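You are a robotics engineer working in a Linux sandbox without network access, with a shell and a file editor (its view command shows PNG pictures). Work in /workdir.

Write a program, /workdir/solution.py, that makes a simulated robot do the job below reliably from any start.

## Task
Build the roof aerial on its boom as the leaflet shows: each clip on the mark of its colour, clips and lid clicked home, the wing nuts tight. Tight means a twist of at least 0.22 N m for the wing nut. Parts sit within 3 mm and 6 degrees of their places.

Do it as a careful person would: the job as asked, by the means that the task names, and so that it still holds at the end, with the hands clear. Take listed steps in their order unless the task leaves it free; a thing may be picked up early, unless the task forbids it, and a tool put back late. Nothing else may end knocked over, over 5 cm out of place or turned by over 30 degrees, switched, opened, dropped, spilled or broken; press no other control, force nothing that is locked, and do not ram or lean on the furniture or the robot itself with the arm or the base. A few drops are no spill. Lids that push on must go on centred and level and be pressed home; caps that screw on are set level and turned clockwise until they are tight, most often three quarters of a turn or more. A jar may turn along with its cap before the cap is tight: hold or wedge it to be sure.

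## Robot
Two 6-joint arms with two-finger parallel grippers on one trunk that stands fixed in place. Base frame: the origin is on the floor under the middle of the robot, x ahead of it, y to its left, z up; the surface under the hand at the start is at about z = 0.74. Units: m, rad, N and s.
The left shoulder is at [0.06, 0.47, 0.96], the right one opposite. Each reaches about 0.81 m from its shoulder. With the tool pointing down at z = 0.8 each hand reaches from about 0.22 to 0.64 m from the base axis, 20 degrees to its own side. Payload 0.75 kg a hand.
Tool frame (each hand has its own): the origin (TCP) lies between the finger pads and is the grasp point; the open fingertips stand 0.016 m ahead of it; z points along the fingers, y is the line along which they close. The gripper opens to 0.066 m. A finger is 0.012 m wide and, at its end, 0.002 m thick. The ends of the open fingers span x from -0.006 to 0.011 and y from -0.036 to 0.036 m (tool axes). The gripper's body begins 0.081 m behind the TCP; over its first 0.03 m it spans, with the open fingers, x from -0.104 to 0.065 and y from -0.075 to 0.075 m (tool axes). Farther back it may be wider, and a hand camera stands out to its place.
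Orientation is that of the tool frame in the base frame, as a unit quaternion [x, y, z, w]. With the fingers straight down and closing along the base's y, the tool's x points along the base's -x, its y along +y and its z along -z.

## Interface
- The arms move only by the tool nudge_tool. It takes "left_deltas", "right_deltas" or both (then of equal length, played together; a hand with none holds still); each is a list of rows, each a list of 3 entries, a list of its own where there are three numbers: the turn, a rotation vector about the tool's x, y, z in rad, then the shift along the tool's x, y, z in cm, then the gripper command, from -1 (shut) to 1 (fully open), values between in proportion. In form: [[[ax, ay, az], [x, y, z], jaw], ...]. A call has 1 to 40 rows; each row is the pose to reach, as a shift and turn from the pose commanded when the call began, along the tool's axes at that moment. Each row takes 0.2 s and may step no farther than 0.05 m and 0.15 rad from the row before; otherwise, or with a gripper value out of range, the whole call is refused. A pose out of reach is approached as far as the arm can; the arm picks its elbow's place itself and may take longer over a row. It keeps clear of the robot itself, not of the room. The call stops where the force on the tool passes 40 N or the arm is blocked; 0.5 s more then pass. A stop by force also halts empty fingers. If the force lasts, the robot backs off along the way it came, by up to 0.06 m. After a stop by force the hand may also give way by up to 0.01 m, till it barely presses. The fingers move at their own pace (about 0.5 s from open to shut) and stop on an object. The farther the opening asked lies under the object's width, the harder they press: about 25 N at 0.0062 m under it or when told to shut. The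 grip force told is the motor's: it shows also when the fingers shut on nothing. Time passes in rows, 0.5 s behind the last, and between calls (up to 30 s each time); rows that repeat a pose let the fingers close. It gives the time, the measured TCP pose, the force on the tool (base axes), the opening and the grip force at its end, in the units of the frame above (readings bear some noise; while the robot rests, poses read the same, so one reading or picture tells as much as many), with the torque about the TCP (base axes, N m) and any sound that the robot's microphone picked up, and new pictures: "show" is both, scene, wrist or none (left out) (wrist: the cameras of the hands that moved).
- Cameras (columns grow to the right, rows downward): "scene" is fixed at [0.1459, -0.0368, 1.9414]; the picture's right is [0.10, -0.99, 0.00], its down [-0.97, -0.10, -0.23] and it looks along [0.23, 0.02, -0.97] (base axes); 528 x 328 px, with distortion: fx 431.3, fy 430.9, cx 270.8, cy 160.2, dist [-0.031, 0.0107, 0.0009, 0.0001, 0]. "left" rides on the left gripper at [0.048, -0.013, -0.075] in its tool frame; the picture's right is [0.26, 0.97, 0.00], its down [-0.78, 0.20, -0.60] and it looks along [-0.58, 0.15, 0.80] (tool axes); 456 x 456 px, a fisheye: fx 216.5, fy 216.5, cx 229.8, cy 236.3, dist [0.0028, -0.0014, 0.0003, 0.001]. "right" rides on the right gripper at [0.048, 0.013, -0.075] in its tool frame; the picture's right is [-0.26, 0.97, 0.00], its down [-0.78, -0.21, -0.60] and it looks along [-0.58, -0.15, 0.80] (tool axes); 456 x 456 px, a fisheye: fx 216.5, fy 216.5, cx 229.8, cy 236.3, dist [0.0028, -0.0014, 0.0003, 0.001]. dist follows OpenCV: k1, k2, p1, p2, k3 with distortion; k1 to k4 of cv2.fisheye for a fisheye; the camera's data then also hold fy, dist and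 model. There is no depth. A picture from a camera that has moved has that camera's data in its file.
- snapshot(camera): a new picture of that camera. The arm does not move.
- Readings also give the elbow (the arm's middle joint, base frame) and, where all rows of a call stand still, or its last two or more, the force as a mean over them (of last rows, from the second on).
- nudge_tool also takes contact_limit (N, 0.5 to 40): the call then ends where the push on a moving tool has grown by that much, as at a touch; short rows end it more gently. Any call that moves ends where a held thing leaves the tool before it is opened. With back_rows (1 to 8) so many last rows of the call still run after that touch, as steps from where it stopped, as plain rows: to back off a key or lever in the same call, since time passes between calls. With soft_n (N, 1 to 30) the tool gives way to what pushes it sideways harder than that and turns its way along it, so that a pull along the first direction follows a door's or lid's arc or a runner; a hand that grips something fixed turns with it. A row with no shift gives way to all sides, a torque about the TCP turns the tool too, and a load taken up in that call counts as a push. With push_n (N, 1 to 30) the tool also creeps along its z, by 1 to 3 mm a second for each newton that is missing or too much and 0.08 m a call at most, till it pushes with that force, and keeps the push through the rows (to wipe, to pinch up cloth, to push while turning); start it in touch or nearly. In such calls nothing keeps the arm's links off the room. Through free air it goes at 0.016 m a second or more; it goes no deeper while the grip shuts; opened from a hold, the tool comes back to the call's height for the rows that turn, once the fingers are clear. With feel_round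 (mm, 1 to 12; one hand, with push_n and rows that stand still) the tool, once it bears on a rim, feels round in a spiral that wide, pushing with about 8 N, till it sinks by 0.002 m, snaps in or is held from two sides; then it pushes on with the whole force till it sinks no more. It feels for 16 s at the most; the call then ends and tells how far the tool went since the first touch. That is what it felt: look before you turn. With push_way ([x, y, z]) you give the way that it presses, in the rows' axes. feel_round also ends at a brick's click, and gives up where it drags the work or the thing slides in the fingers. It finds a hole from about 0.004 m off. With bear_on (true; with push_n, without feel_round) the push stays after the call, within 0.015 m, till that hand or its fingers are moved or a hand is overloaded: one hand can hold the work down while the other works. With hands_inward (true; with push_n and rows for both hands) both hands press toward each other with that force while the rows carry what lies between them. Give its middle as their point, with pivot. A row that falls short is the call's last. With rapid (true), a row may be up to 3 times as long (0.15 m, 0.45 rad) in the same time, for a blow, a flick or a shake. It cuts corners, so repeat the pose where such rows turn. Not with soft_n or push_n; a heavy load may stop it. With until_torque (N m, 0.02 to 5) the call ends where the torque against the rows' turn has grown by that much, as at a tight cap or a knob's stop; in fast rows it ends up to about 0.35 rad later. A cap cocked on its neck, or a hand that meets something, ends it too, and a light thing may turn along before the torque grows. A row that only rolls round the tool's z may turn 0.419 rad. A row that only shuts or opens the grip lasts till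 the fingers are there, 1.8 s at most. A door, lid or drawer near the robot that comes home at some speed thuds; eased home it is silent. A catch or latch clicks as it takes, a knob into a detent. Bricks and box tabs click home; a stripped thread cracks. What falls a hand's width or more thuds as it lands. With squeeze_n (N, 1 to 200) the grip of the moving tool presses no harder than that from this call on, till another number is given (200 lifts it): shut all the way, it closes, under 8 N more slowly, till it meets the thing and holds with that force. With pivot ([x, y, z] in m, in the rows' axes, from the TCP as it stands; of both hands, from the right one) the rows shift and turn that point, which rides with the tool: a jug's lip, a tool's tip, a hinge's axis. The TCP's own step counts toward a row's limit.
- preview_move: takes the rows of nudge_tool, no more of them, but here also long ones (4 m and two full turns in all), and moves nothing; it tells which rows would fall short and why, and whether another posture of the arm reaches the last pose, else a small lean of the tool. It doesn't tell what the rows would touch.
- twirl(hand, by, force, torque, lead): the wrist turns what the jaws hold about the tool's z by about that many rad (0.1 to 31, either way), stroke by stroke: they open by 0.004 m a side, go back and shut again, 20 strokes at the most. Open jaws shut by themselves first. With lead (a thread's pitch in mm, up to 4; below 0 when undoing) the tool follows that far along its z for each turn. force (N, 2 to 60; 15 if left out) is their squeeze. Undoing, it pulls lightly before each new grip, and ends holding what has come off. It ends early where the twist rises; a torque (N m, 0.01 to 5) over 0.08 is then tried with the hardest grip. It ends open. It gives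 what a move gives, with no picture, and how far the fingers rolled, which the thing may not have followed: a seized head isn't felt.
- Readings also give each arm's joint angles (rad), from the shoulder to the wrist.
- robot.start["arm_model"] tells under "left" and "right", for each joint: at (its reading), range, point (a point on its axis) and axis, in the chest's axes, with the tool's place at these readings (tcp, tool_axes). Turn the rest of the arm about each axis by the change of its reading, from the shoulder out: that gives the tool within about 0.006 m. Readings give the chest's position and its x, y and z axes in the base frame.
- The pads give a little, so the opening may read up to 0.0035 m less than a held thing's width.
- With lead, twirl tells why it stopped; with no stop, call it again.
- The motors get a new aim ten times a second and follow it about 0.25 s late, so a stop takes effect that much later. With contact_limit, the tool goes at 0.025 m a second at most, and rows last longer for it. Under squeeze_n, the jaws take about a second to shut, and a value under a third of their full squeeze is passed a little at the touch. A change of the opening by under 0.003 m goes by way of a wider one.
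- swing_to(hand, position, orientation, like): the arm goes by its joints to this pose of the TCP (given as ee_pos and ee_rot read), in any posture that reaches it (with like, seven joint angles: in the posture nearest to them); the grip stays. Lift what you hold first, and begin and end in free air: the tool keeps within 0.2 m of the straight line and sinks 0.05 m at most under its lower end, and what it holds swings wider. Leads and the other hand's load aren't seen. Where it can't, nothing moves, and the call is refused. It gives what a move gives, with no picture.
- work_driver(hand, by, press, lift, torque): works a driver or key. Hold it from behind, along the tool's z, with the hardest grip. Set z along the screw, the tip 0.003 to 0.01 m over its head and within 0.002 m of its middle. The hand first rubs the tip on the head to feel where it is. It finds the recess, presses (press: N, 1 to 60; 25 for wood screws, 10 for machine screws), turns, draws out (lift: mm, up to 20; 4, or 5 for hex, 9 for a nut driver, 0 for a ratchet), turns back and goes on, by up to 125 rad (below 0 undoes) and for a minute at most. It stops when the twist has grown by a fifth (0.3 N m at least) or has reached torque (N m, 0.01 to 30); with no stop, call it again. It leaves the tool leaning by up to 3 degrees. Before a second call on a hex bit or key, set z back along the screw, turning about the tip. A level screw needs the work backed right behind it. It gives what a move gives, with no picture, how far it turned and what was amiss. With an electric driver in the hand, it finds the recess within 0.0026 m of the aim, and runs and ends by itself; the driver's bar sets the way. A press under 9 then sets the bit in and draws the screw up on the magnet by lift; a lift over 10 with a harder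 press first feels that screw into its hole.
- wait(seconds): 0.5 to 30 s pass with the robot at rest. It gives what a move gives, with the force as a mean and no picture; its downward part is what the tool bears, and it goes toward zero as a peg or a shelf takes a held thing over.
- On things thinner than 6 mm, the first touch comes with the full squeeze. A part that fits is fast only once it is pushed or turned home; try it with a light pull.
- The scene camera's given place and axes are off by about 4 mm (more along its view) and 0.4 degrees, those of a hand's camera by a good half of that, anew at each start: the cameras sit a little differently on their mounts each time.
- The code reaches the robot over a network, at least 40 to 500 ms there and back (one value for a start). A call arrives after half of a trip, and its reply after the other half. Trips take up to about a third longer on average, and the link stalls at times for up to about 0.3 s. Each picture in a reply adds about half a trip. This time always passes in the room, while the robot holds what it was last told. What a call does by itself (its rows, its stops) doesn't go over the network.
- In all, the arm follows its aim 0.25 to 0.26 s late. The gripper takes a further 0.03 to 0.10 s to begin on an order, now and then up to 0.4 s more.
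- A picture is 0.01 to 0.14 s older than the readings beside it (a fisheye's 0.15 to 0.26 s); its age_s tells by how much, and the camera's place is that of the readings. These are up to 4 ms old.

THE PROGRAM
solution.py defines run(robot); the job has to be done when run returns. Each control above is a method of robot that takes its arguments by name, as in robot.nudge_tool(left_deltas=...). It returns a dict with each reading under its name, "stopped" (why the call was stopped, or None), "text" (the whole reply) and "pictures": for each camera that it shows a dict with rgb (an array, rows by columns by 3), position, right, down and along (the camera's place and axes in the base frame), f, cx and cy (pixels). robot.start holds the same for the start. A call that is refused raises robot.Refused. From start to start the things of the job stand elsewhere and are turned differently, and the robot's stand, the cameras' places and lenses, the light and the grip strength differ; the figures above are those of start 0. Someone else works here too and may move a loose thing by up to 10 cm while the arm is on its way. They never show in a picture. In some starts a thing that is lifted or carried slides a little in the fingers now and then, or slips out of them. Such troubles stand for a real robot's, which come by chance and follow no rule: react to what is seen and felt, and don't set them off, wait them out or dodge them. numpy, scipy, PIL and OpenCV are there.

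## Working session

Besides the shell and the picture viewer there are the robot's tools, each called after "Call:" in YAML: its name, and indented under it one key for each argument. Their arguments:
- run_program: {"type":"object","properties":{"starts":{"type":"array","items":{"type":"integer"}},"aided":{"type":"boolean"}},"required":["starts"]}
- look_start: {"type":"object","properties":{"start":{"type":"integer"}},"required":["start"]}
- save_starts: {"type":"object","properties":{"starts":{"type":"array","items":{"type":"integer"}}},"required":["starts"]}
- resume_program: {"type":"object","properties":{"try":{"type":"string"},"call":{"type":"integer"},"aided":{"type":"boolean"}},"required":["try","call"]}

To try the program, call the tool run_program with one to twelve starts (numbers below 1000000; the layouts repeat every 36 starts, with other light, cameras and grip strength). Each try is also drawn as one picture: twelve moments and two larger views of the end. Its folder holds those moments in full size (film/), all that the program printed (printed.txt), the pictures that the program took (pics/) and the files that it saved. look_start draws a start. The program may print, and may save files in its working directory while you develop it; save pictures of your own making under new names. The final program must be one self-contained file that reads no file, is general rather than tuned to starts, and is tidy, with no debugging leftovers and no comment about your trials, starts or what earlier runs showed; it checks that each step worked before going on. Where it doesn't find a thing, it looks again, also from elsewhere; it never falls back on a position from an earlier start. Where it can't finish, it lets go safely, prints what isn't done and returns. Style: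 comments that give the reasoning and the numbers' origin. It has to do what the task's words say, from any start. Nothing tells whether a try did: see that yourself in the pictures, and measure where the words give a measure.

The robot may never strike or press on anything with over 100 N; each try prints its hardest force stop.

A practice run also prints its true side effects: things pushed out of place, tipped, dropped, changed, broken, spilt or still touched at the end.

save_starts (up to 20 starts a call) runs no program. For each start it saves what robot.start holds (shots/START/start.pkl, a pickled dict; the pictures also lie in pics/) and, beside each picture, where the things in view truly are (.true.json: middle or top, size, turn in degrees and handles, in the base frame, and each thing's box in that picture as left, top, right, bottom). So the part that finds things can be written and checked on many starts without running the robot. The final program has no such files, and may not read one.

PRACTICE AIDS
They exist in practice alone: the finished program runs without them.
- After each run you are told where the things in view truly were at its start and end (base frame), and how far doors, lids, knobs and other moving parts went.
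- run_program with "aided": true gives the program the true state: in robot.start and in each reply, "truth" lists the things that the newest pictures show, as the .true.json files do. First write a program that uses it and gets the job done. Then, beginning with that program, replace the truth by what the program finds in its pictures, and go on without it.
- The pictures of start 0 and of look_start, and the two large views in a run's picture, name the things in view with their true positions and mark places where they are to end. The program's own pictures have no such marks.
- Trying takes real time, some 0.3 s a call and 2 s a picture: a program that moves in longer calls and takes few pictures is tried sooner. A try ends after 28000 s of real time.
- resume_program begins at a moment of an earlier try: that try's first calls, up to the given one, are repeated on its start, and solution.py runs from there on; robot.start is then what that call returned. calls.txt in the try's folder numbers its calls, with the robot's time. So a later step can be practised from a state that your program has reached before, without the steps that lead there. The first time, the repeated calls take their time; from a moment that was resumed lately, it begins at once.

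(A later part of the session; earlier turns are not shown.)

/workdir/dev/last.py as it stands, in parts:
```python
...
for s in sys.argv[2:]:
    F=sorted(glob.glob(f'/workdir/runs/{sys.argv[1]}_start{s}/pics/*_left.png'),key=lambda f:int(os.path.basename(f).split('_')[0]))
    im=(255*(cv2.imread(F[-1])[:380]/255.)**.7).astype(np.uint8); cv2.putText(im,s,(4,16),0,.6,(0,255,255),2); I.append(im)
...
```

Call:
run_program:
  starts: [120,121,122,123,124,125,126]

```text
start 120: the program ran to its end; ended at 1574 s after 961 calls; force stops 0; side effects: none; picture: runs/045_start120/film.png
truly, at the start (base frame, m): flat reflector middle [0.53, 0.382, 0.75], turned -93.0 degrees; mast saddle middle [0.323, 0.521, 0.748], turned -93.0 degrees; mast strap middle [0.579, 0.547, 0.747], turned -98.0 degrees; red director middle [0.489, -0.358, 0.753], turned 2.0 degrees; orange director middle [0.366, -0.365, 0.753], turned -145.0 degrees; yellow director middle [0.519, -0.082, 0.753], turned 177.0 degrees; green director middle [0.546, -0.417, 0.753], turned -177.0 degrees; blue director middle [0.632, -0.276, 0.753], turned 21.0 degrees; purple director middle [0.415, -0.03, 0.753], turned -70.0 degrees; white director middle [0.566, -0.094, 0.753], turned 0.0 degrees; folded dipole middle [0.485, 0.455, 0.758], turned -90.0 degrees; dipole lid middle [0.561, 0.255, 0.752], turned 88.0 degrees; wing nut middle [0.415, 0.066, 0.751], turned -142.0 degrees; wing nut middle [0.467, 0.53, 0.751], turned -135.0 degrees; wing nut middle [0.33, 0.044, 0.751], turned 97.0 degrees; aerial boom middle [0.485, 0.06, 0.792], turned -90.0 degrees
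truly, at the end (base frame, m): flat reflector middle [0.485, 0.182, 0.786], turned -90.0 degrees; mast saddle middle [0.486, 0.282, 0.796], turned 90.0 degrees; mast strap middle [0.486, 0.282, 0.811], turned 90.0 degrees; red director middle [0.485, 0.06, 0.79], turned -90.0 degrees; orange director middle [0.485, 0.016, 0.79], turned 90.0 degrees; yellow director middle [0.485, -0.028, 0.79], turned 90.0 degrees; green director middle [0.485, -0.072, 0.79], turned 90.0 degrees; blue director middle [0.485, -0.116, 0.79], turned 90.0 degrees; purple director middle [0.485, -0.16, 0.79], turned -90.0 degrees; white director middle [0.485, -0.204, 0.79], turned 90.0 degrees; folded dipole middle [0.485, 0.12, 0.794], turned -90.0 degrees; dipole lid middle [0.485, 0.12, 0.819], turned 90.0 degrees; wing nut middle [0.485, 0.24, 0.818], turned 140.0 degrees; wing nut middle [0.485, 0.182, 0.808], turned 143.0 degrees; wing nut middle [0.485, 0.324, 0.818], turned 113.0 degrees; address label middle [0.449, 0.695, 0.815], turned -90.0 degrees

start 121: the program ran to its end; ended at 2691 s after 1312 calls; force stops 0; side effects: none; picture: runs/045_start121/film.png
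truly, at the start (base frame, m): flat reflector middle [0.568, 0.242, 0.75], turned 1.0 degrees; mast saddle middle [0.365, 0.543, 0.748], turned -169.0 degrees; mast strap middle [0.492, 0.555, 0.747], turned 113.0 degrees; red director middle [0.548, -0.127, 0.753], turned 3.0 degrees; orange director middle [0.373, -0.188, 0.753], turned 46.0 degrees; yellow director middle [0.379, -0.4, 0.753], turned 173.0 degrees; green director middle [0.51, -0.285, 0.753], turned -94.0 degrees; blue director middle [0.693, -0.411, 0.753], turned 53.0 degrees; purple director middle [0.674, -0.247, 0.753], turned 171.0 degrees; white director middle [0.484, -0.43, 0.753], turned -89.0 degrees; folded dipole middle [0.49, 0.46, 0.758], turned -92.0 degrees; dipole lid middle [0.619, -0.005, 0.752], turned -36.0 degrees; wing nut middle [0.634, 0.204, 0.751], turned 54.0 degrees; wing nut middle [0.366, 0.287, 0.751], turned 92.0 degrees; wing nut middle [0.368, 0.192, 0.751], turned 67.0 degrees; aerial boom middle [0.485, 0.06, 0.792], turned -90.0 degrees
truly, at the end (base frame, m): flat reflector middle [0.485, 0.182, 0.786], turned 90.0 degrees; mast saddle middle [0.485, 0.281, 0.796], turned 90.0 degrees; mast strap middle [0.485, 0.281, 0.811], turned 90.0 degrees; red director middle [0.485, 0.06, 0.79], turned 90.0 degrees; orange director middle [0.485, 0.016, 0.79], turned -90.0 degrees; yellow director middle [0.485, -0.028, 0.79], turned -90.0 degrees; green director middle [0.485, -0.072, 0.79], turned -90.0 degrees; blue director middle [0.485, -0.116, 0.79], turned 90.0 degrees; purple director middle [0.485, -0.16, 0.79], turned 90.0 degrees; white director middle [0.485, -0.204, 0.79], turned -90.0 degrees; folded dipole middle [0.485, 0.12, 0.794], turned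 90.0 degrees; dipole lid middle [0.485, 0.12, 0.819], turned -90.0 degrees; wing nut middle [0.485, 0.324, 0.818], turned -37.0 degrees; wing nut middle [0.485, 0.182, 0.808], turned 87.0 degrees; wing nut middle [0.485, 0.24, 0.818], turned 86.0 degrees; address label middle [0.449, 0.695, 0.815], turned -90.0 degrees
Trying the dipole again: it slipped out of the fingers.

start 122: the program ran to its end; ended at 1707 s after 948 calls; force stops 1, the hardest at 42 N; side effects: none; picture: runs/045_start122/film.png
truly, at the start (base frame, m): flat reflector middle [0.71, 0.301, 0.75], turned -92.0 degrees; mast saddle middle [0.384, 0.526, 0.748], turned 101.0 degrees; mast strap middle [0.584, 0.474, 0.747], turned 168.0 degrees; red director middle [0.607, -0.376, 0.753], turned -2.0 degrees; orange director middle [0.519, -0.389, 0.753], turned 22.0 degrees; yellow director middle [0.422, -0.17, 0.753], turned -35.0 degrees; green director middle [0.44, -0.407, 0.753], turned -7.0 degrees; blue director middle [0.661, -0.363, 0.753], turned 5.0 degrees; purple director middle [0.62, -0.044, 0.753], turned -158.0 degrees; white director middle [0.634, -0.194, 0.753], turned -148.0 degrees; folded dipole middle [0.528, 0.393, 0.758], turned -92.0 degrees; dipole lid middle [0.453, 0.078, 0.752], turned -106.0 degrees; wing nut middle [0.442, 0.327, 0.751], turned 160.0 degrees; wing nut middle [0.425, -0.031, 0.751], turned -43.0 degrees; wing nut middle [0.486, 0.463, 0.751], turned -27.0 degrees; aerial boom middle [0.535, 0.01, 0.792], turned -90.0 degrees
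truly, at the end (base frame, m): flat reflector middle [0.71, 0.301, 0.75], turned -92.0 degrees; mast saddle middle [0.384, 0.526, 0.748], turned 101.0 degrees; mast strap middle [0.584, 0.474, 0.747], turned 168.0 degrees; red director middle [0.535, 0.009, 0.79], turned -90.0 degrees; orange director middle [0.718, -0.31, 0.753], turned 105.0 degrees; yellow director middle [0.669, -0.278, 0.753], turned -75.0 degrees; green director middle [0.415, -0.161, 0.753], turned -43.0 degrees; blue director middle [0.5, -0.17, 0.773], turned 93.0 degrees; purple director middle [0.585, -0.212, 0.759], turned 151.0 degrees; white director middle [0.683, -0.079, 0.753], turned -135.0 degrees; folded dipole middle [0.528, 0.393, 0.758], turned -92.0 degrees; dipole lid middle [0.453, 0.078, 0.752], turned -106.0 degrees; wing nut middle [0.442, 0.327, 0.751], turned 160.0 degrees; wing nut middle [0.425, -0.031, 0.751], turned -43.0 degrees; wing nut middle [0.486, 0.463, 0.751], turned -27.0 degrees; address label middle [0.499, 0.645, 0.815], turned -90.0 degrees
Trying the white director again: it is not where it was.
Trying the white director again: stopped in row 2 (right hand): the arm was blocked (hand on something outside); the commanded pose is now the measured one.
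Trying the white director again: stopped in row 2 (right hand): the force on the tool passed its limit at 42 N (the readings are from after the stop); the commanded pose is now the measured one.
Trying the white director again: the fingers missed it.
Trying the blue director again: it does not come off.
Trying the blue director again: it does not come off.
Trying the blue director again: the fingers missed it.
Trying the blue director again: the fingers missed it.
Trying the blue director again: the fingers missed it.
Trying the blue director again: it does not come off.
Trying the blue director again: it does not come off.
Trying the blue director again: it is not where it was.
Stopped: the blue director was tried too often. Not fitted: orange director, yellow director, green director, purple director, white director, dipole, lid, saddle, reflector, strap, wing nut 1, wing nut 2, wing nut 3.

start 123: the program ran to its end; ended at 1511 s after 992 calls; force stops 0; side effects: none; picture: runs/045_start123/film.png
truly, at the start (base frame, m): flat reflector middle [0.435, 0.345, 0.75], turned -90.0 degrees; mast saddle middle [0.317, 0.531, 0.748], turned 173.0 degrees; mast strap middle [0.633, 0.301, 0.747], turned -73.0 degrees; red director middle [0.384, -0.446, 0.753], turned 0.0 degrees; orange director middle [0.356, -0.319, 0.753], turned -88.0 degrees; yellow director middle [0.447, -0.458, 0.753], turned -10.0 degrees; green director middle [0.312, -0.213, 0.753], turned -143.0 degrees; blue director middle [0.628, -0.348, 0.753], turned 122.0 degrees; purple director middle [0.501, -0.206, 0.753], turned -9.0 degrees; white director middle [0.551, -0.024, 0.753], turned -13.0 degrees; folded dipole middle [0.446, 0.438, 0.758], turned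 88.0 degrees; dipole lid middle [0.356, -0.045, 0.752], turned 62.0 degrees; wing nut middle [0.579, 0.387, 0.751], turned 4.0 degrees; wing nut middle [0.524, 0.141, 0.751], turned 128.0 degrees; wing nut middle [0.283, 0.243, 0.751], turned 76.0 degrees; aerial boom middle [0.435, 0.01, 0.792], turned -90.0 degrees
truly, at the end (base frame, m): flat reflector middle [0.435, 0.132, 0.786], turned -90.0 degrees; mast saddle middle [0.435, 0.232, 0.796], turned 90.0 degrees; mast strap middle [0.435, 0.232, 0.811], turned 90.0 degrees; red director middle [0.435, 0.01, 0.79], turned 90.0 degrees; orange director middle [0.435, -0.034, 0.79], turned -90.0 degrees; yellow director middle [0.435, -0.078, 0.79], turned -90.0 degrees; green director middle [0.435, -0.122, 0.79], turned 91.0 degrees; blue director middle [0.435, -0.166, 0.79], turned 90.0 degrees; purple director middle [0.435, -0.21, 0.79], turned -90.0 degrees; white director middle [0.435, -0.254, 0.79], turned 90.0 degrees; folded dipole middle [0.435, 0.07, 0.794], turned 90.0 degrees; dipole lid middle [0.435, 0.07, 0.819], turned 90.0 degrees; wing nut middle [0.435, 0.274, 0.818], turned 87.0 degrees; wing nut middle [0.435, 0.132, 0.808], turned 86.0 degrees; wing nut middle [0.435, 0.19, 0.818], turned -36.0 degrees; address label middle [0.399, 0.645, 0.815], turned -90.0 degrees
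Trying the strap again: the fingers missed it.

start 124: the program ran to its end; ended at 1429 s after 933 calls; force stops 0; side effects: none; picture: runs/045_start124/film.png
truly, at the start (base frame, m): flat reflector middle [0.438, 0.359, 0.75], turned -85.0 degrees; mast saddle middle [0.353, 0.53, 0.748], turned 11.0 degrees; mast strap middle [0.491, 0.522, 0.747], turned 175.0 degrees; red director middle [0.445, -0.415, 0.753], turned 3.0 degrees; orange director middle [0.341, -0.224, 0.753], turned 110.0 degrees; yellow director middle [0.507, -0.335, 0.753], turned -16.0 degrees; green director middle [0.304, -0.36, 0.753], turned 23.0 degrees; blue director middle [0.543, -0.535, 0.753], turned 7.0 degrees; purple director middle [0.399, -0.374, 0.753], turned -6.0 degrees; white director middle [0.627, -0.298, 0.753], turned -85.0 degrees; folded dipole middle [0.417, 0.446, 0.758], turned -97.0 degrees; dipole lid middle [0.54, 0.219, 0.752], turned 117.0 degrees; wing nut middle [0.359, -0.093, 0.751], turned -4.0 degrees; wing nut middle [0.637, 0.313, 0.751], turned -16.0 degrees; wing nut middle [0.287, 0.072, 0.751], turned 102.0 degrees; aerial boom middle [0.435, 0.01, 0.792], turned -90.0 degrees
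truly, at the end (base frame, m): flat reflector middle [0.435, 0.132, 0.786], turned -90.0 degrees; mast saddle middle [0.435, 0.232, 0.796], turned -90.0 degrees; mast strap middle [0.435, 0.233, 0.811], turned 90.0 degrees; red director middle [0.435, 0.01, 0.79], turned 91.0 degrees; orange director middle [0.435, -0.034, 0.79], turned 90.0 degrees; yellow director middle [0.435, -0.078, 0.79], turned -90.0 degrees; green director middle [0.435, -0.122, 0.79], turned -89.0 degrees; blue director middle [0.435, -0.166, 0.79], turned 90.0 degrees; purple director middle [0.435, -0.21, 0.79], turned -90.0 degrees; white director middle [0.435, -0.254, 0.79], turned -90.0 degrees; folded dipole middle [0.435, 0.07, 0.794], turned -90.0 degrees; dipole lid middle [0.435, 0.07, 0.819], turned 90.0 degrees; wing nut middle [0.435, 0.132, 0.808], turned 82.0 degrees; wing nut middle [0.435, 0.274, 0.818], turned -101.0 degrees; wing nut middle [0.435, 0.19, 0.818], turned 88.0 degrees; address label middle [0.399, 0.645, 0.815], turned -90.0 degrees

start 125: the program ran to its end; ended at 1842 s after 1134 calls; force stops 0; side effects: none; picture: runs/045_start125/film.png
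truly, at the start (base frame, m): flat reflector middle [0.443, 0.292, 0.75], turned -87.0 degrees; mast saddle middle [0.364, 0.516, 0.748], turned -23.0 degrees; mast strap middle [0.616, 0.59, 0.747], turned -110.0 degrees; red director middle [0.418, -0.446, 0.753], turned 33.0 degrees; orange director middle [0.414, -0.08, 0.753], turned -150.0 degrees; yellow director middle [0.678, -0.3, 0.753], turned 170.0 degrees; green director middle [0.329, -0.238, 0.753], turned -8.0 degrees; blue director middle [0.559, -0.226, 0.753], turned 69.0 degrees; purple director middle [0.386, -0.252, 0.753], turned 170.0 degrees; white director middle [0.586, -0.095, 0.753], turned -143.0 degrees; folded dipole middle [0.528, 0.401, 0.758], turned -95.0 degrees; dipole lid middle [0.617, 0.08, 0.752], turned 166.0 degrees; wing nut middle [0.332, 0.124, 0.751], turned 152.0 degrees; wing nut middle [0.399, 0.158, 0.751], turned -37.0 degrees; wing nut middle [0.543, 0.107, 0.751], turned -155.0 degrees; aerial boom middle [0.485, 0.06, 0.792], turned -90.0 degrees
truly, at the end (base frame, m): flat reflector middle [0.485, 0.182, 0.786], turned -90.0 degrees; mast saddle middle [0.485, 0.283, 0.796], turned -90.0 degrees; mast strap middle [0.485, 0.283, 0.811], turned 90.0 degrees; red director middle [0.485, 0.06, 0.79], turned -90.0 degrees; orange director middle [0.485, 0.016, 0.79], turned -90.0 degrees; yellow director middle [0.485, -0.028, 0.79], turned 90.0 degrees; green director middle [0.485, -0.072, 0.79], turned 90.0 degrees; blue director middle [0.485, -0.116, 0.79], turned 90.0 degrees; purple director middle [0.485, -0.16, 0.79], turned 91.0 degrees; white director middle [0.485, -0.204, 0.79], turned 90.0 degrees; folded dipole middle [0.485, 0.12, 0.794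], turned -90.0 degrees; dipole lid middle [0.485, 0.12, 0.819], turned -90.0 degrees; wing nut middle [0.485, 0.24, 0.818], turned 83.0 degrees; wing nut middle [0.485, 0.182, 0.808], turned -37.0 degrees; wing nut middle [0.485, 0.324, 0.818], turned 144.0 degrees; address label middle [0.449, 0.695, 0.815], turned -90.0 degrees
Trying the dipole again: it slipped out of the fingers.

start 126: the program ran to its end; ended at 1781 s after 1037 calls; force stops 0; side effects: none; picture: runs/045_start126/film.png
truly, at the start (base frame, m): flat reflector middle [0.505, 0.423, 0.75], turned -95.0 degrees; mast saddle middle [0.44, 0.615, 0.748], turned 149.0 degrees; mast strap middle [0.617, 0.605, 0.747], turned -106.0 degrees; red director middle [0.599, -0.336, 0.753], turned 12.0 degrees; orange director middle [0.403, -0.035, 0.753], turned 167.0 degrees; yellow director middle [0.76, -0.277, 0.753], turned -149.0 degrees; green director middle [0.422, -0.233, 0.753], turned 8.0 degrees; blue director middle [0.471, -0.085, 0.753], turned 178.0 degrees; purple director middle [0.367, -0.308, 0.753], turned -4.0 degrees; white director middle [0.617, -0.104, 0.753], turned -46.0 degrees; folded dipole middle [0.573, 0.497, 0.758], turned -89.0 degrees; dipole lid middle [0.615, 0.217, 0.752], turned 39.0 degrees; wing nut middle [0.67, 0.124, 0.751], turned 125.0 degrees; wing nut middle [0.447, 0.08, 0.751], turned 6.0 degrees; wing nut middle [0.385, 0.234, 0.751], turned -92.0 degrees; aerial boom middle [0.535, 0.11, 0.792], turned -90.0 degrees
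truly, at the end (base frame, m): flat reflector middle [0.534, 0.232, 0.786], turned -90.0 degrees; mast saddle middle [0.535, 0.332, 0.796], turned 90.0 degrees; mast strap middle [0.535, 0.332, 0.811], turned 90.0 degrees; red director middle [0.535, 0.11, 0.79], turned -89.0 degrees; orange director middle [0.535, 0.066, 0.79], turned -89.0 degrees; yellow director middle [0.535, 0.022, 0.79], turned 90.0 degrees; green director middle [0.535, -0.022, 0.79], turned 90.0 degrees; blue director middle [0.535, -0.066, 0.79], turned 90.0 degrees; purple director middle [0.535, -0.11, 0.79], turned -90.0 degrees; white director middle [0.535, -0.154, 0.79], turned -90.0 degrees; folded dipole middle [0.535, 0.17, 0.794], turned -90.0 degrees; dipole lid middle [0.535, 0.17, 0.819], turned -90.0 degrees; wing nut middle [0.535, 0.374, 0.818], turned 144.0 degrees; wing nut middle [0.535, 0.29, 0.818], turned -41.0 degrees; wing nut middle [0.535, 0.232, 0.808], turned -89.0 degrees; address label middle [0.499, 0.745, 0.815], turned -90.0 degrees
truly, parts that move: brown mailer right inner wall turns from 90 (shut) to 0 (open) degrees: 0 at the start, 0 to 0 on the way, 0 at the end; brown mailer right wall top turns from 90 (shut) to 0 (open) degrees: 0 at the start, 0 to 0 on the way, 0 at the end
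Trying the orange director again: it has moved.
Trying the dipole again: it has moved.
Trying the lid again: it has moved.
```

View /workdir/runs/045_start122/film.png

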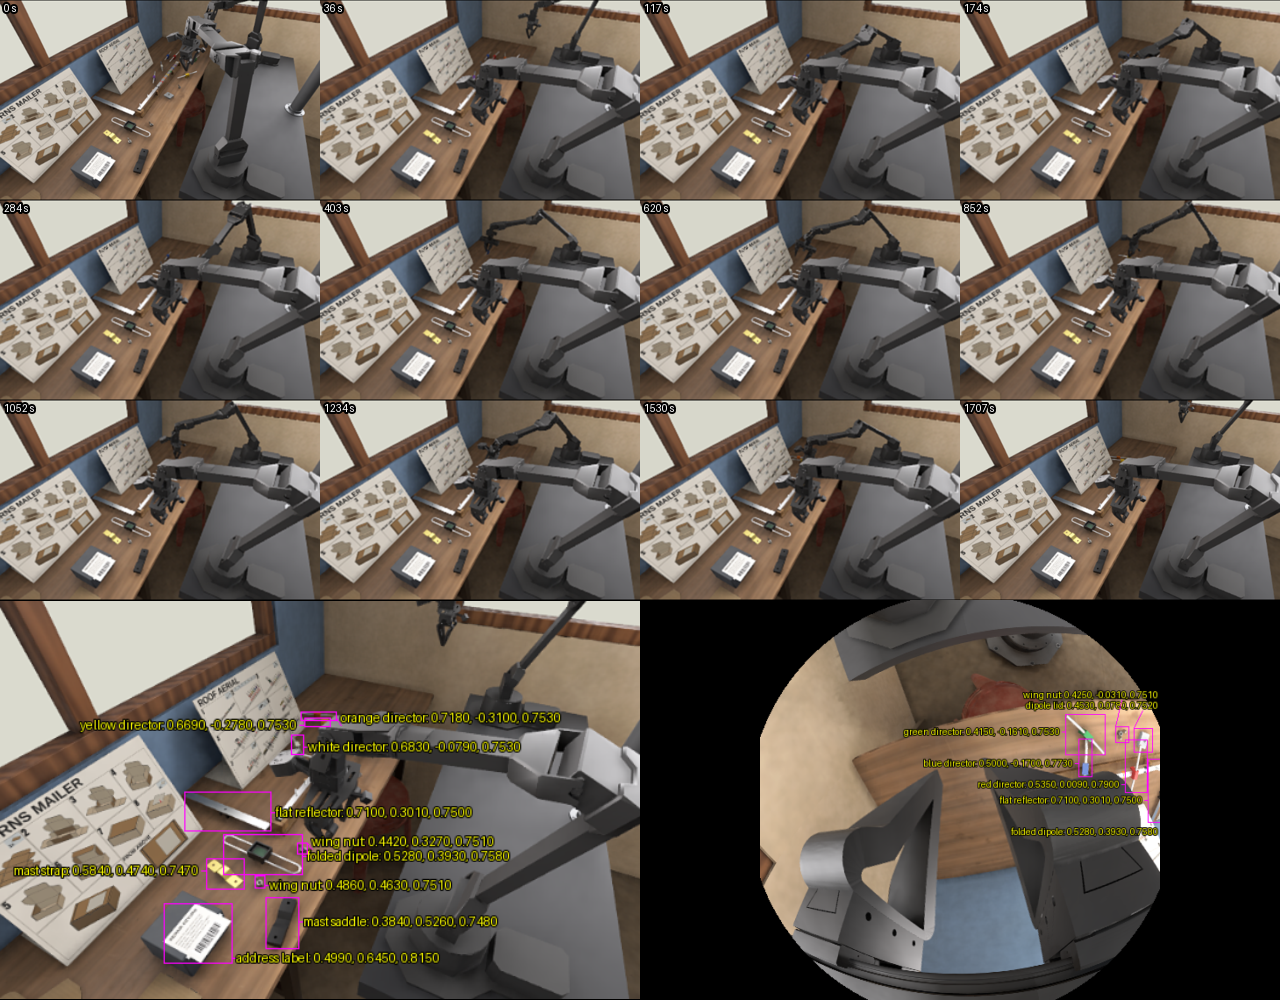

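```bash
cd /workdir; cp solution.py tmp/final_045.py; ls runs/045_start122; ls runs/045_start122/pics | wc -l; head -5 runs/045_start122/calls.txt | cut -c1-250; grep -n -i -E "stop|snap|pop|click|thud" runs/045_start122/calls.txt | grep -v snapshot | cut -c1-220 | head -40; ls dev; cat dev/mk.sh; cat dev/late.py
```

```text
calls.txt
film
film.png
pics
printed.txt
solution.py
354
1 4.4 s nudge_tool
2 7.2 s nudge_tool
3 9.6 s nudge_tool
4 9.7 s snapshot
5 12.2 s nudge_tool
ba1.py
ba2.py
cam.py
chk.py
col.py
col2.py
e1.py
e2.py
e3.py
e4.py
ed.py
ev.py
f1.py
f2.py
fing.py
geo.py
j1.py
j2.py
j3.py
k1.py
k2.py
k3.py
k4.py
last.py
late.py
lay.py
lg.py
lib0.py
lj.py
logwrap.py
mk.sh
ov.py
plot.py
pv.py
q1.py
q2.py
q3.py
q4.py
q5.py
r1.py
recon.py
reg.py
reg2.py
res.py
rp.py
s1.py
s2.py
s3.py
s4.py
s5.py
sim.py
slim.py
t1.py
t10.py
t11.py
t12.py
t13.py
t14.py
t15.py
t16.py
t17.py
t18.py
t19.py
t2.py
t20.py
t21.py
t22.py
t23.py
t24.py
t25.py
t26.py
t27.py
t3.py
t4.py
t5.py
t6.py
t7.py
t8.py
t9.py
trace.py
v1.py
v2.py
v3.py
v4.py
v5.py
v6.py
v7.py
x1.py
x2.py
x3.py
x4.py
x5.py
x6.py
x7.py
xa.py
xb.py
xc.py
xd.py
xe.py
#!/bin/bash
# mk.sh [experiment]: dev build with logging
cd /workdir; cat src/[0-9]*.py $(for f in "$@"; do echo dev/$f.py; done) dev/logwrap.py > solution.py; python3 -c "import ast;ast.parse(open('solution.py').read())"
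"""late.py RUN_S:x,y,z ... : the latest hand pictures that show a point past the fingers -> tmp/a.png"""
import sys,glob,cv2,numpy as np,os,json
I=[]
for a in sys.argv[1:]:
    run,p=a.split(':'); p=np.array(eval(p)); n=0
    F=sorted(glob.glob(f'/workdir/runs/{run.replace("_","_start")}/pics/*t.json'),key=lambda f:-int(os.path.basename(f).split('_')[0]))
    for f in F:
        c=json.load(open(f)); d=np.array([c['right'],c['down'],c['along']])@(p-c['position']); r=np.hypot(*d[:2]); u,v=d[:2]/r*np.arctan2(r,d[2])*c['f']+(c['cx'],c['cy'])
        if np.hypot(u-c['cx'],v-c['cy'])<200 and (v<170 or v<370 and abs(u-228)<(v-170)*.25) and np.linalg.norm(d)<.25:
            im=(255*(cv2.imread(f[:-4]+'png')[:400]/255.)**.7).astype(np.uint8); cv2.circle(im,(int(u),int(v)),45,(0,0,255),1); cv2.putText(im,run+' '+os.path.basename(f)[:-5],(4,16),0,.6,(0,255,255),2); I.append(im); break
while len(I)%3 and len(I)>3: I.append(I[0]*0)
cv2.imwrite('/workdir/tmp/a.png',np.vstack([np.hstack(I[i:i+3]) for i in range(0,len(I),3)]))
```

```bash
cd /workdir; ls runs/045_start122/pics | grep png | tr '\n' ' ' | sed 's/_right.png/r/g; s/_left.png/l/g'; cat runs/045_start122/pics/$(ls runs/045_start122/pics | grep json | sed -n 40p) | head -c 900; cat dev/trace.py; cat dev/logwrap.py
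cat > tmp/sheet.py <<'E'
import sys,glob,cv2,numpy as np,os
run,a,b,step=sys.argv[1],*map(int,sys.argv[2:5])
F=sorted(glob.glob(f'/workdir/runs/{run}/pics/*t.png'),key=lambda f:int(os.path.basename(f).split('_')[0]))[a:b:step]
I=[]
for f in F:
    im=cv2.resize((255*(cv2.imread(f)[:380,28:428]/255.)**.8).astype(np.uint8),(260,247),interpolation=cv2.INTER_AREA); cv2.putText(im,os.path.basename(f)[:-4],(4,14),0,.5,(0,255,255),1); I.append(im)
while len(I)%7: I.append(I[0]*0)
cv2.imwrite('/workdir/tmp/a.png',np.vstack([np.hstack(I[i:i+7]) for i in range(0,len(I),7)]))
E
python tmp/sheet.py 045_start122 18 60 1
```

```text
000l 000r 000_scene.png 005l 008l 010l 013l 015l 017l 020l 022l 024l 029r 031r 034r 036r 038r 041r 043r 047r 055r 059r 066r 068r 080r 083r 096r 099r 1007r 106r 118r 121r 136r 139r 150r 153r 165r 169r 179r 181r 188r 191r 210r 212r 214r 217r 220r 234r 250r 254r 268r 270r 276r 279r 288r 290r 295r 306r 309r 329r 332r 338r 341r 355r 357r 367r 380r 395r 399r 402r 404r 406r 409r 411r 413r 416r 434r 436r 442r 446l 450r 452r 454r 456r 459r 484l 489r 491r 493r 495r 497r 499r 503r 515r 530r 533r 539r 542l 546r 548r 550r 554r 564r 566r 571r 582r 584r 598r 600r 602r 613r 616r 643l 647r 649r 651r 653r 655r 658r 660r 662r 664r 666r 668r 670r 672r 674r 676r 678r 681l 685r 687r 689r 691r 693r 695r 698r 713r 715r 721r 724l 728r 730r 732r 735r 742r 745r 753r 764r 766r 777r 779r 785r 789l 793r 795r 797r 800r 814r 816r 822r 825l 830r 832r 835r 844r 846r 852r 855l 859r 863r 891r 916r 936r 946r 959r 981r {"position": [0.3345, -0.1952, 0.8538], "right": [-0.459, 0.7245, -0.5141], "down": [0.2749, 0.6662, 0.6933], "along": [0.8448, 0.1769, -0.5049], "f": 216.5, "cx": 229.8, "cy": 236.3, "fy": 216.5, "dist": [0.0028, -0.0014, 0.0003, 0.001], "model": "fisheye", "age_s": 0.198}

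# ---- dev only: trace
TR = []
def say(*a):
    if 'LOG' not in globals(): return
    TR.append('%d ' % (BASE + len(LOG.log) - 1) + ' '.join(str(x) for x in a))
    if type(LOG.r).__name__ == 'Replay': print(TR[-1])
    else: open('trace.txt', 'a').write(TR[-1] + '\n')
BASE = 0
def truly(job, th):
    if 'LOG' not in globals(): return
    T = LOG.log[-1][2].get('truth') or []
    c = apply(th.pose, (th.shape.low + th.shape.high) / 2)
    t = min((t for t in T if t['name'].endswith(th.name.rstrip(' 123'))), key=lambda t: norm(t['centre'] - c), default=None)
    b = next((t for t in LOG.truth if 'boom' in t['name']), None)
    if not t or not b: return ''
    e = apply(inv(job.room.boom.pose), c); r = apply(inv(true_pose(b)), np.array(t['centre']))
    return 'true %s %s/%s err %s %.0f/%.0f' % ((r * 1e3).round(), t['yaw'], t['tilt'], (e - r) * 1e3, (np.arctan2(th.pose[1, 0], th.pose[0, 0]) / DEGREE - t['yaw']) % 180 - 90, np.arccos(min(1, th.pose[2, 2])) / DEGREE)
def wrap(cls, name, before=None, after=None):
    if __import__('os').environ.get('NOWRAP'): return
    f = getattr(cls, name)
    def g(*a, **k):
        if before: before(*a, **k)
        try: r = f(*a, **k)
        except (Setback, DeadEnd) as e:
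            if name in ('move', 'build', 'regrip'): say('!!!', name, e)
            raise
        if after: after(r, *a, **k)
        return r
    setattr(cls, name, g)
FITS = {}
def save(j, *a):
    if 'LOG' not in globals() or type(LOG.r).__name__ == 'Replay': return
    def plain(f): return dict(carrier=f.carrier and ('boom' if f.carrier is j.room.boom else 'hand'), anchor=f.anchor, found=f.found, fitted=getattr(f, 'fitted', 0))
    pickle.dump(dict(values=j.room.belief.values, cov=j.room.belief.covariance, things=[plain(t) for t in [j.room.boom] + j.room.parts], arm=j.arms.index(j.arm),
        maps=zlib.compress(pickle.dumps((j.room.bench, j.room.standing, j.room.overhanging))), arms=[({k: getattr(a, k) for k in ('angles', 'ways', 'asked_opening', 'opening', 'wood_hues')}, a.camera.anchor) for a in j.arms]), open('state%d.pk' % (BASE + len(LOG.log) - 1), 'wb'))
def load(j, S):
    j.room.belief.values, j.room.belief.covariance = S['values'], S['cov']; j.arm = j.arms[S['arm']]
    j.room.bench, j.room.standing, j.room.overhanging = pickle.loads(zlib.decompress(S['maps']))
    for t, d in zip([j.room.boom] + j.room.parts, S['things']): t.__dict__.update(d); t.carrier = d['carrier'] and j.room.boom
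    for a, (d, c) in zip(j.arms, S['arms']): a.__dict__.update(d); a.camera.anchor = c; a.hand.angles = a.angles
import zlib
wrap(Room, "observe", after=lambda r, *a, **k: FITS.update(r))
wrap(Room, 'find', after=lambda r, room, th, v, *x: (not r or len(v) < 16) and say('find', th.name, r, len(v), th.pose[:3, 3] * 1e3, 'tilt %.0f' % np.degrees(np.arccos(min(1, th.pose[2, 2])))))
wrap(Job, 'seek', before=lambda j, p: say('seek', p.name), after=lambda r, j, p: say('  sought', truly(j, p)))
wrap(Job, 'free_hand', before=lambda j: say('free_hand', j.arm.held and j.arm.held.name))
wrap(Arm, 'roll', after=lambda r, a, ang, *x, **k: ang > 0 and say('  roll %.2f w%.1f at %.2f tz %.2f Fz %.0f z %.1f' % (ang, a.opening * 1e3, a.rolled, a.torque[2], a.force[2], a.hand.pose[2, 3] * 1e3)))
wrap(Job, 'uncovering', before=save)
wrap(Job, 'build')
wrap(Job, 'regrip')
wrap(Job, 'move', before=lambda j, p, t, c: say('== t%.0f' % LOG.last('clock'), p.name, t.arm.name, 'tilt %.0f w%.0f firm %d slide %d cost %.1f' % (np.degrees(np.arccos(-t.grip.pose[2, 2])), t.grip.width * 1e3, t.grip.firm, len(t.way_out), t.cost), 'seat' if c.seat is not None else 'table %s lean %.0f' % (c.place[:2, 3] * 1e3, np.degrees(np.arccos(min(1, c.place[2, 2]))))))
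wrap(Job, 'look', after=lambda r, j, p, *d: say('  look' if r else '  BADLOOK', 'held' if j.arm.held else 'free', 'w%.1f' % (j.arm.opening * 1e3), 'boom %.2f part %.2f %.2f' % (FITS[j.room.boom].support, FITS[p].support, FITS[p].contrast), truly(j, p), 'off %s' % (np.array(j.off_seat(p)) / (MM, MM, DEGREE)) if j.off_seat(p)[0] < .02 else ''))
wrap(Arm, 'rub', before=lambda a, s: say('  rub', s * 1e3, 'z %.1f' % (a.hand.pose[2, 3] * 1e3), a.force), after=lambda r, a, s: say('  rubbed z %.1f' % (a.hand.pose[2, 3] * 1e3), a.force))
wrap(Job, 'press', after=lambda r, j, p, s: say('  press', r, 'click', j.arm.clicked, 'Fz', [o[j.arm.name + '_contact_force'][2] for n, k, o in LOG.log[-6:] if n == 'nudge_tool'], np.array(j.off_seat(p)) / (MM, MM, DEGREE)))
wrap(Job, 'thumb', after=lambda r, j, p: say('  thumb', j.arm.clicked, [o[j.arm.name + '_contact_force'][2] for n, k, o in LOG.log[-10:-3]]))
wrap(Job, 'screw', after=lambda r, j, p: say('  tight', [o[j.arm.name + '_torque'][2] for n, k, o in LOG.log[-8:]]))
wrap(Arm, 'play', after=lambda r, a, *x, **k: (r or LOG.log[-1][2].get('heard')) and say('  *', LOG.log[-1][2].get('heard'), (r or '')[:80]))


# ---- dev only
import pickle, time, traceback
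np.set_printoptions(suppress=True, precision=1, linewidth=200)
WALL = globals().get('WALL', 4200)
class Logged:
    def __init__(s, robot):
        s.r = robot; s.t0 = time.time(); s.start = robot.start; s.Refused = robot.Refused; s.log = [('start', {}, dict(robot.start))]; s.truth = list(robot.start.get('truth', []))
    def last(s, key): return next(o[key] for _, _, o in s.log[::-1] if key in o)
    def __getattr__(s, name):
        def f(**kw):
            if time.time() - s.t0 > WALL: raise TimeoutError
            o = getattr(s.r, name)(**kw); s.log.append((name, kw, dict(o, pictures={c: {k: v for k, v in p.items() if k != 'rgb'} for c, p in (o.get('pictures') or {}).items()})))
            if o.get('pictures'):
                for t in o.get('truth', []):
                    c = [k for k, x in enumerate(s.truth) if x['name'] == t['name']]
                    d = [norm(np.subtract(s.truth[k]['centre'], t['centre'])) for k in c]
                    if not c or t['name'] == 'wing nut' and len(c) < 3 and min(d) > .01: s.truth.append(t)
                    else: s.truth[c[int(np.argmin(d))]] = t
            return o
        return f
def true_pose(t): return pose((t['centre'][0], t['centre'][1], TABLE if 'boom' in t['name'] else t['centre'][2] - t['size'][2] / 2), (0, 0, np.radians(t['yaw'] + 90)))
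_run = run
def run(robot):
    global LOG
    LOG = Logged(robot); t0 = time.process_time(); w0 = time.time()
    try: _run(LOG)
    except Exception: print(traceback.format_exc()[-600:])
    finally:
        if type(robot).__name__ != 'Replay': pickle.dump(LOG.log, open('log.pkl', 'wb'))
        print('calls', len(LOG.log), 'pics', sum(len(o.get('pictures') or ()) for _, _, o in LOG.log), 'cpu %.0f' % (time.process_time() - t0), 'wall %.0f' % (time.time() - w0), 'MB', __import__('resource').getrusage(0).ru_maxrss // 1000)
```

View /workdir/tmp/a.png

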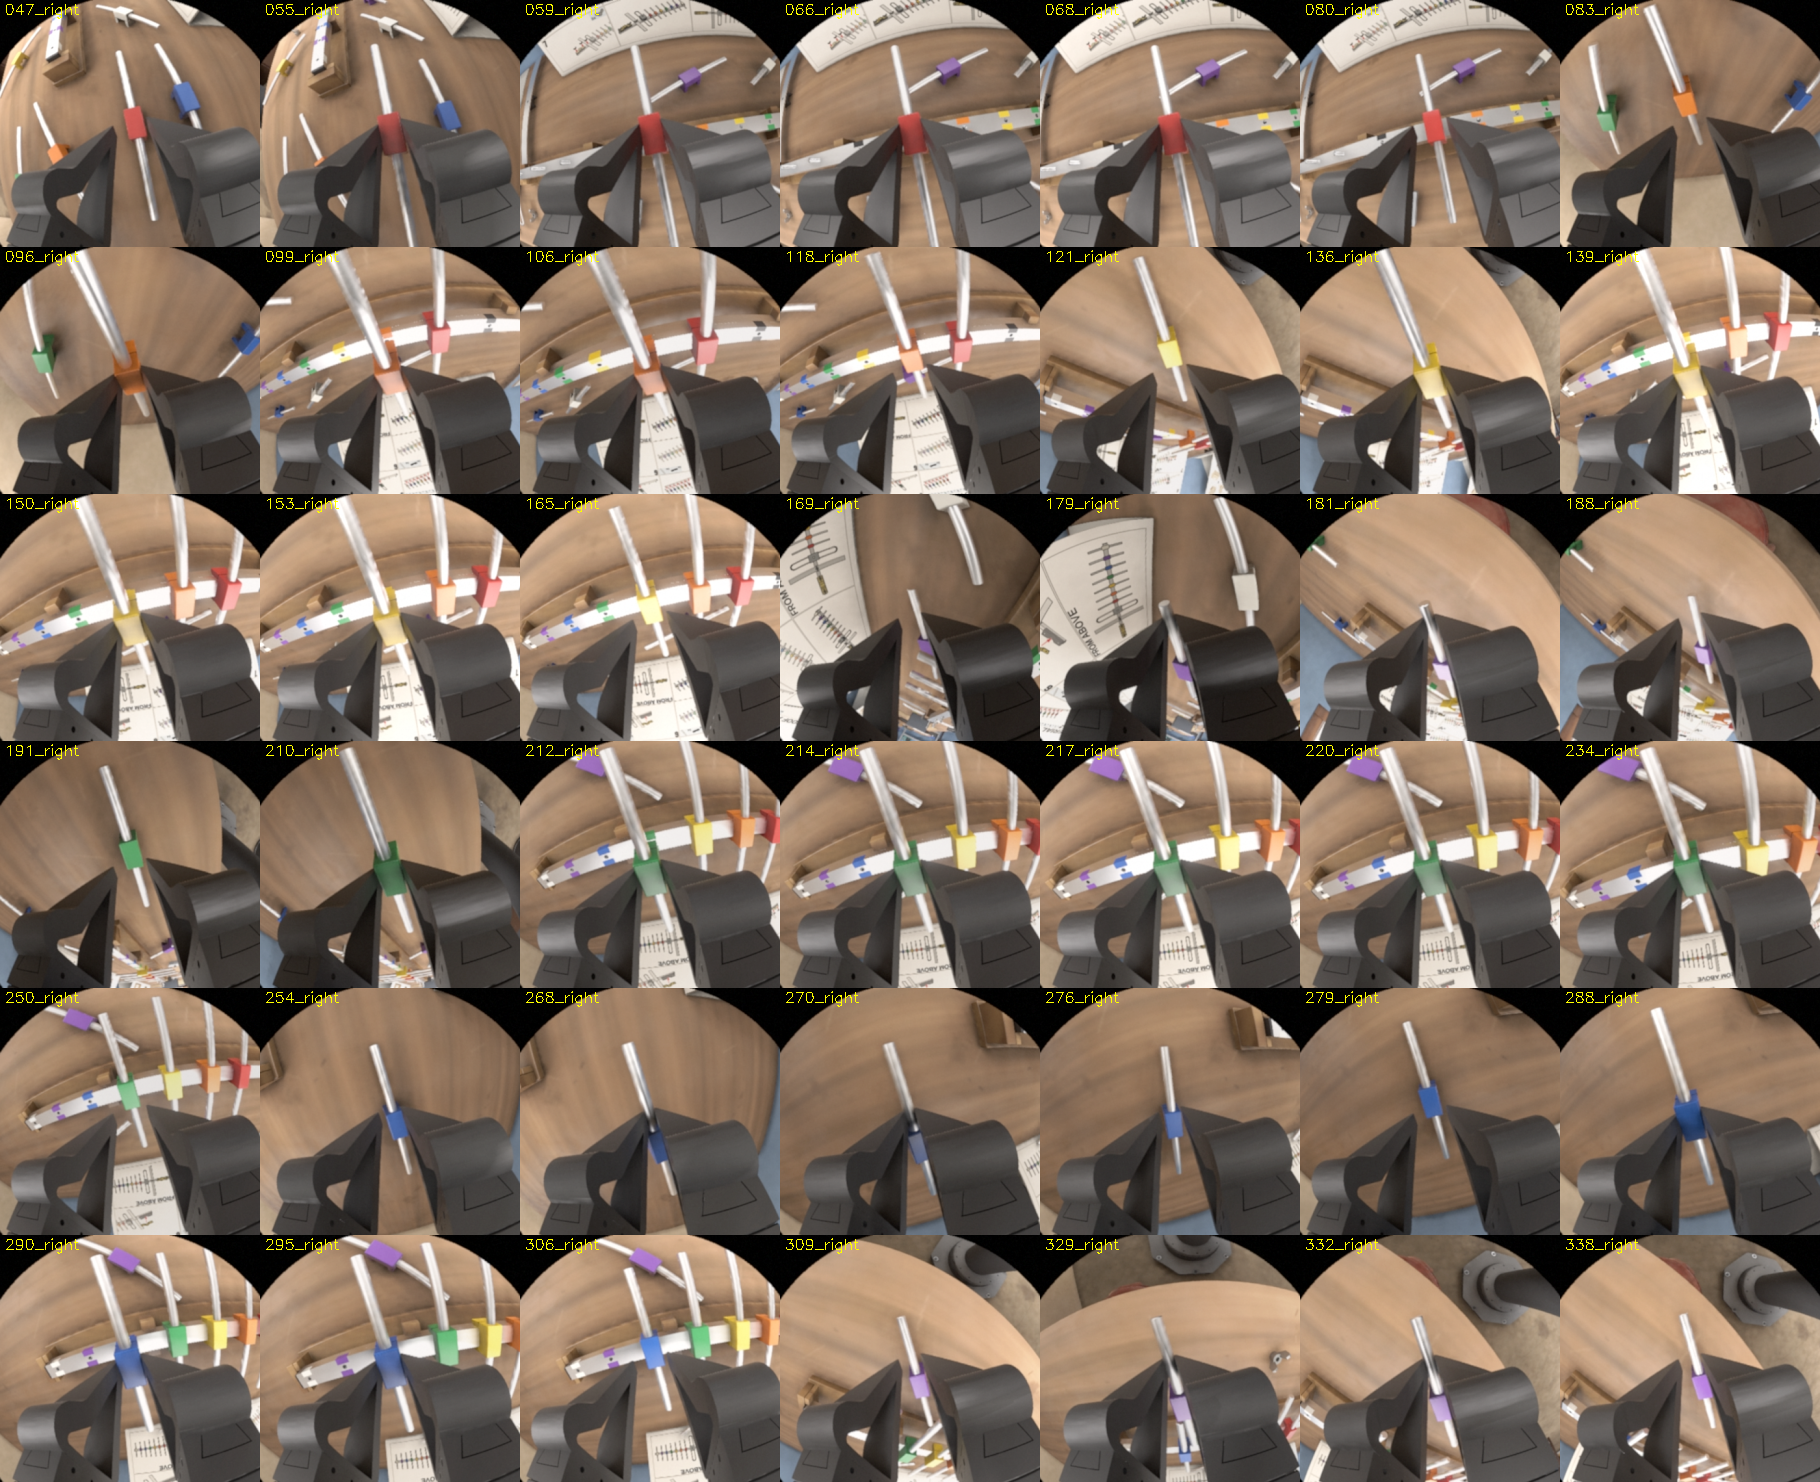

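```bash
cd /workdir; python tmp/sheet.py 045_start122 60 109 1; cp tmp/a.png tmp/b.png;  python tmp/sheet.py 045_start122 109 177 1
```

```text
(no output)
```

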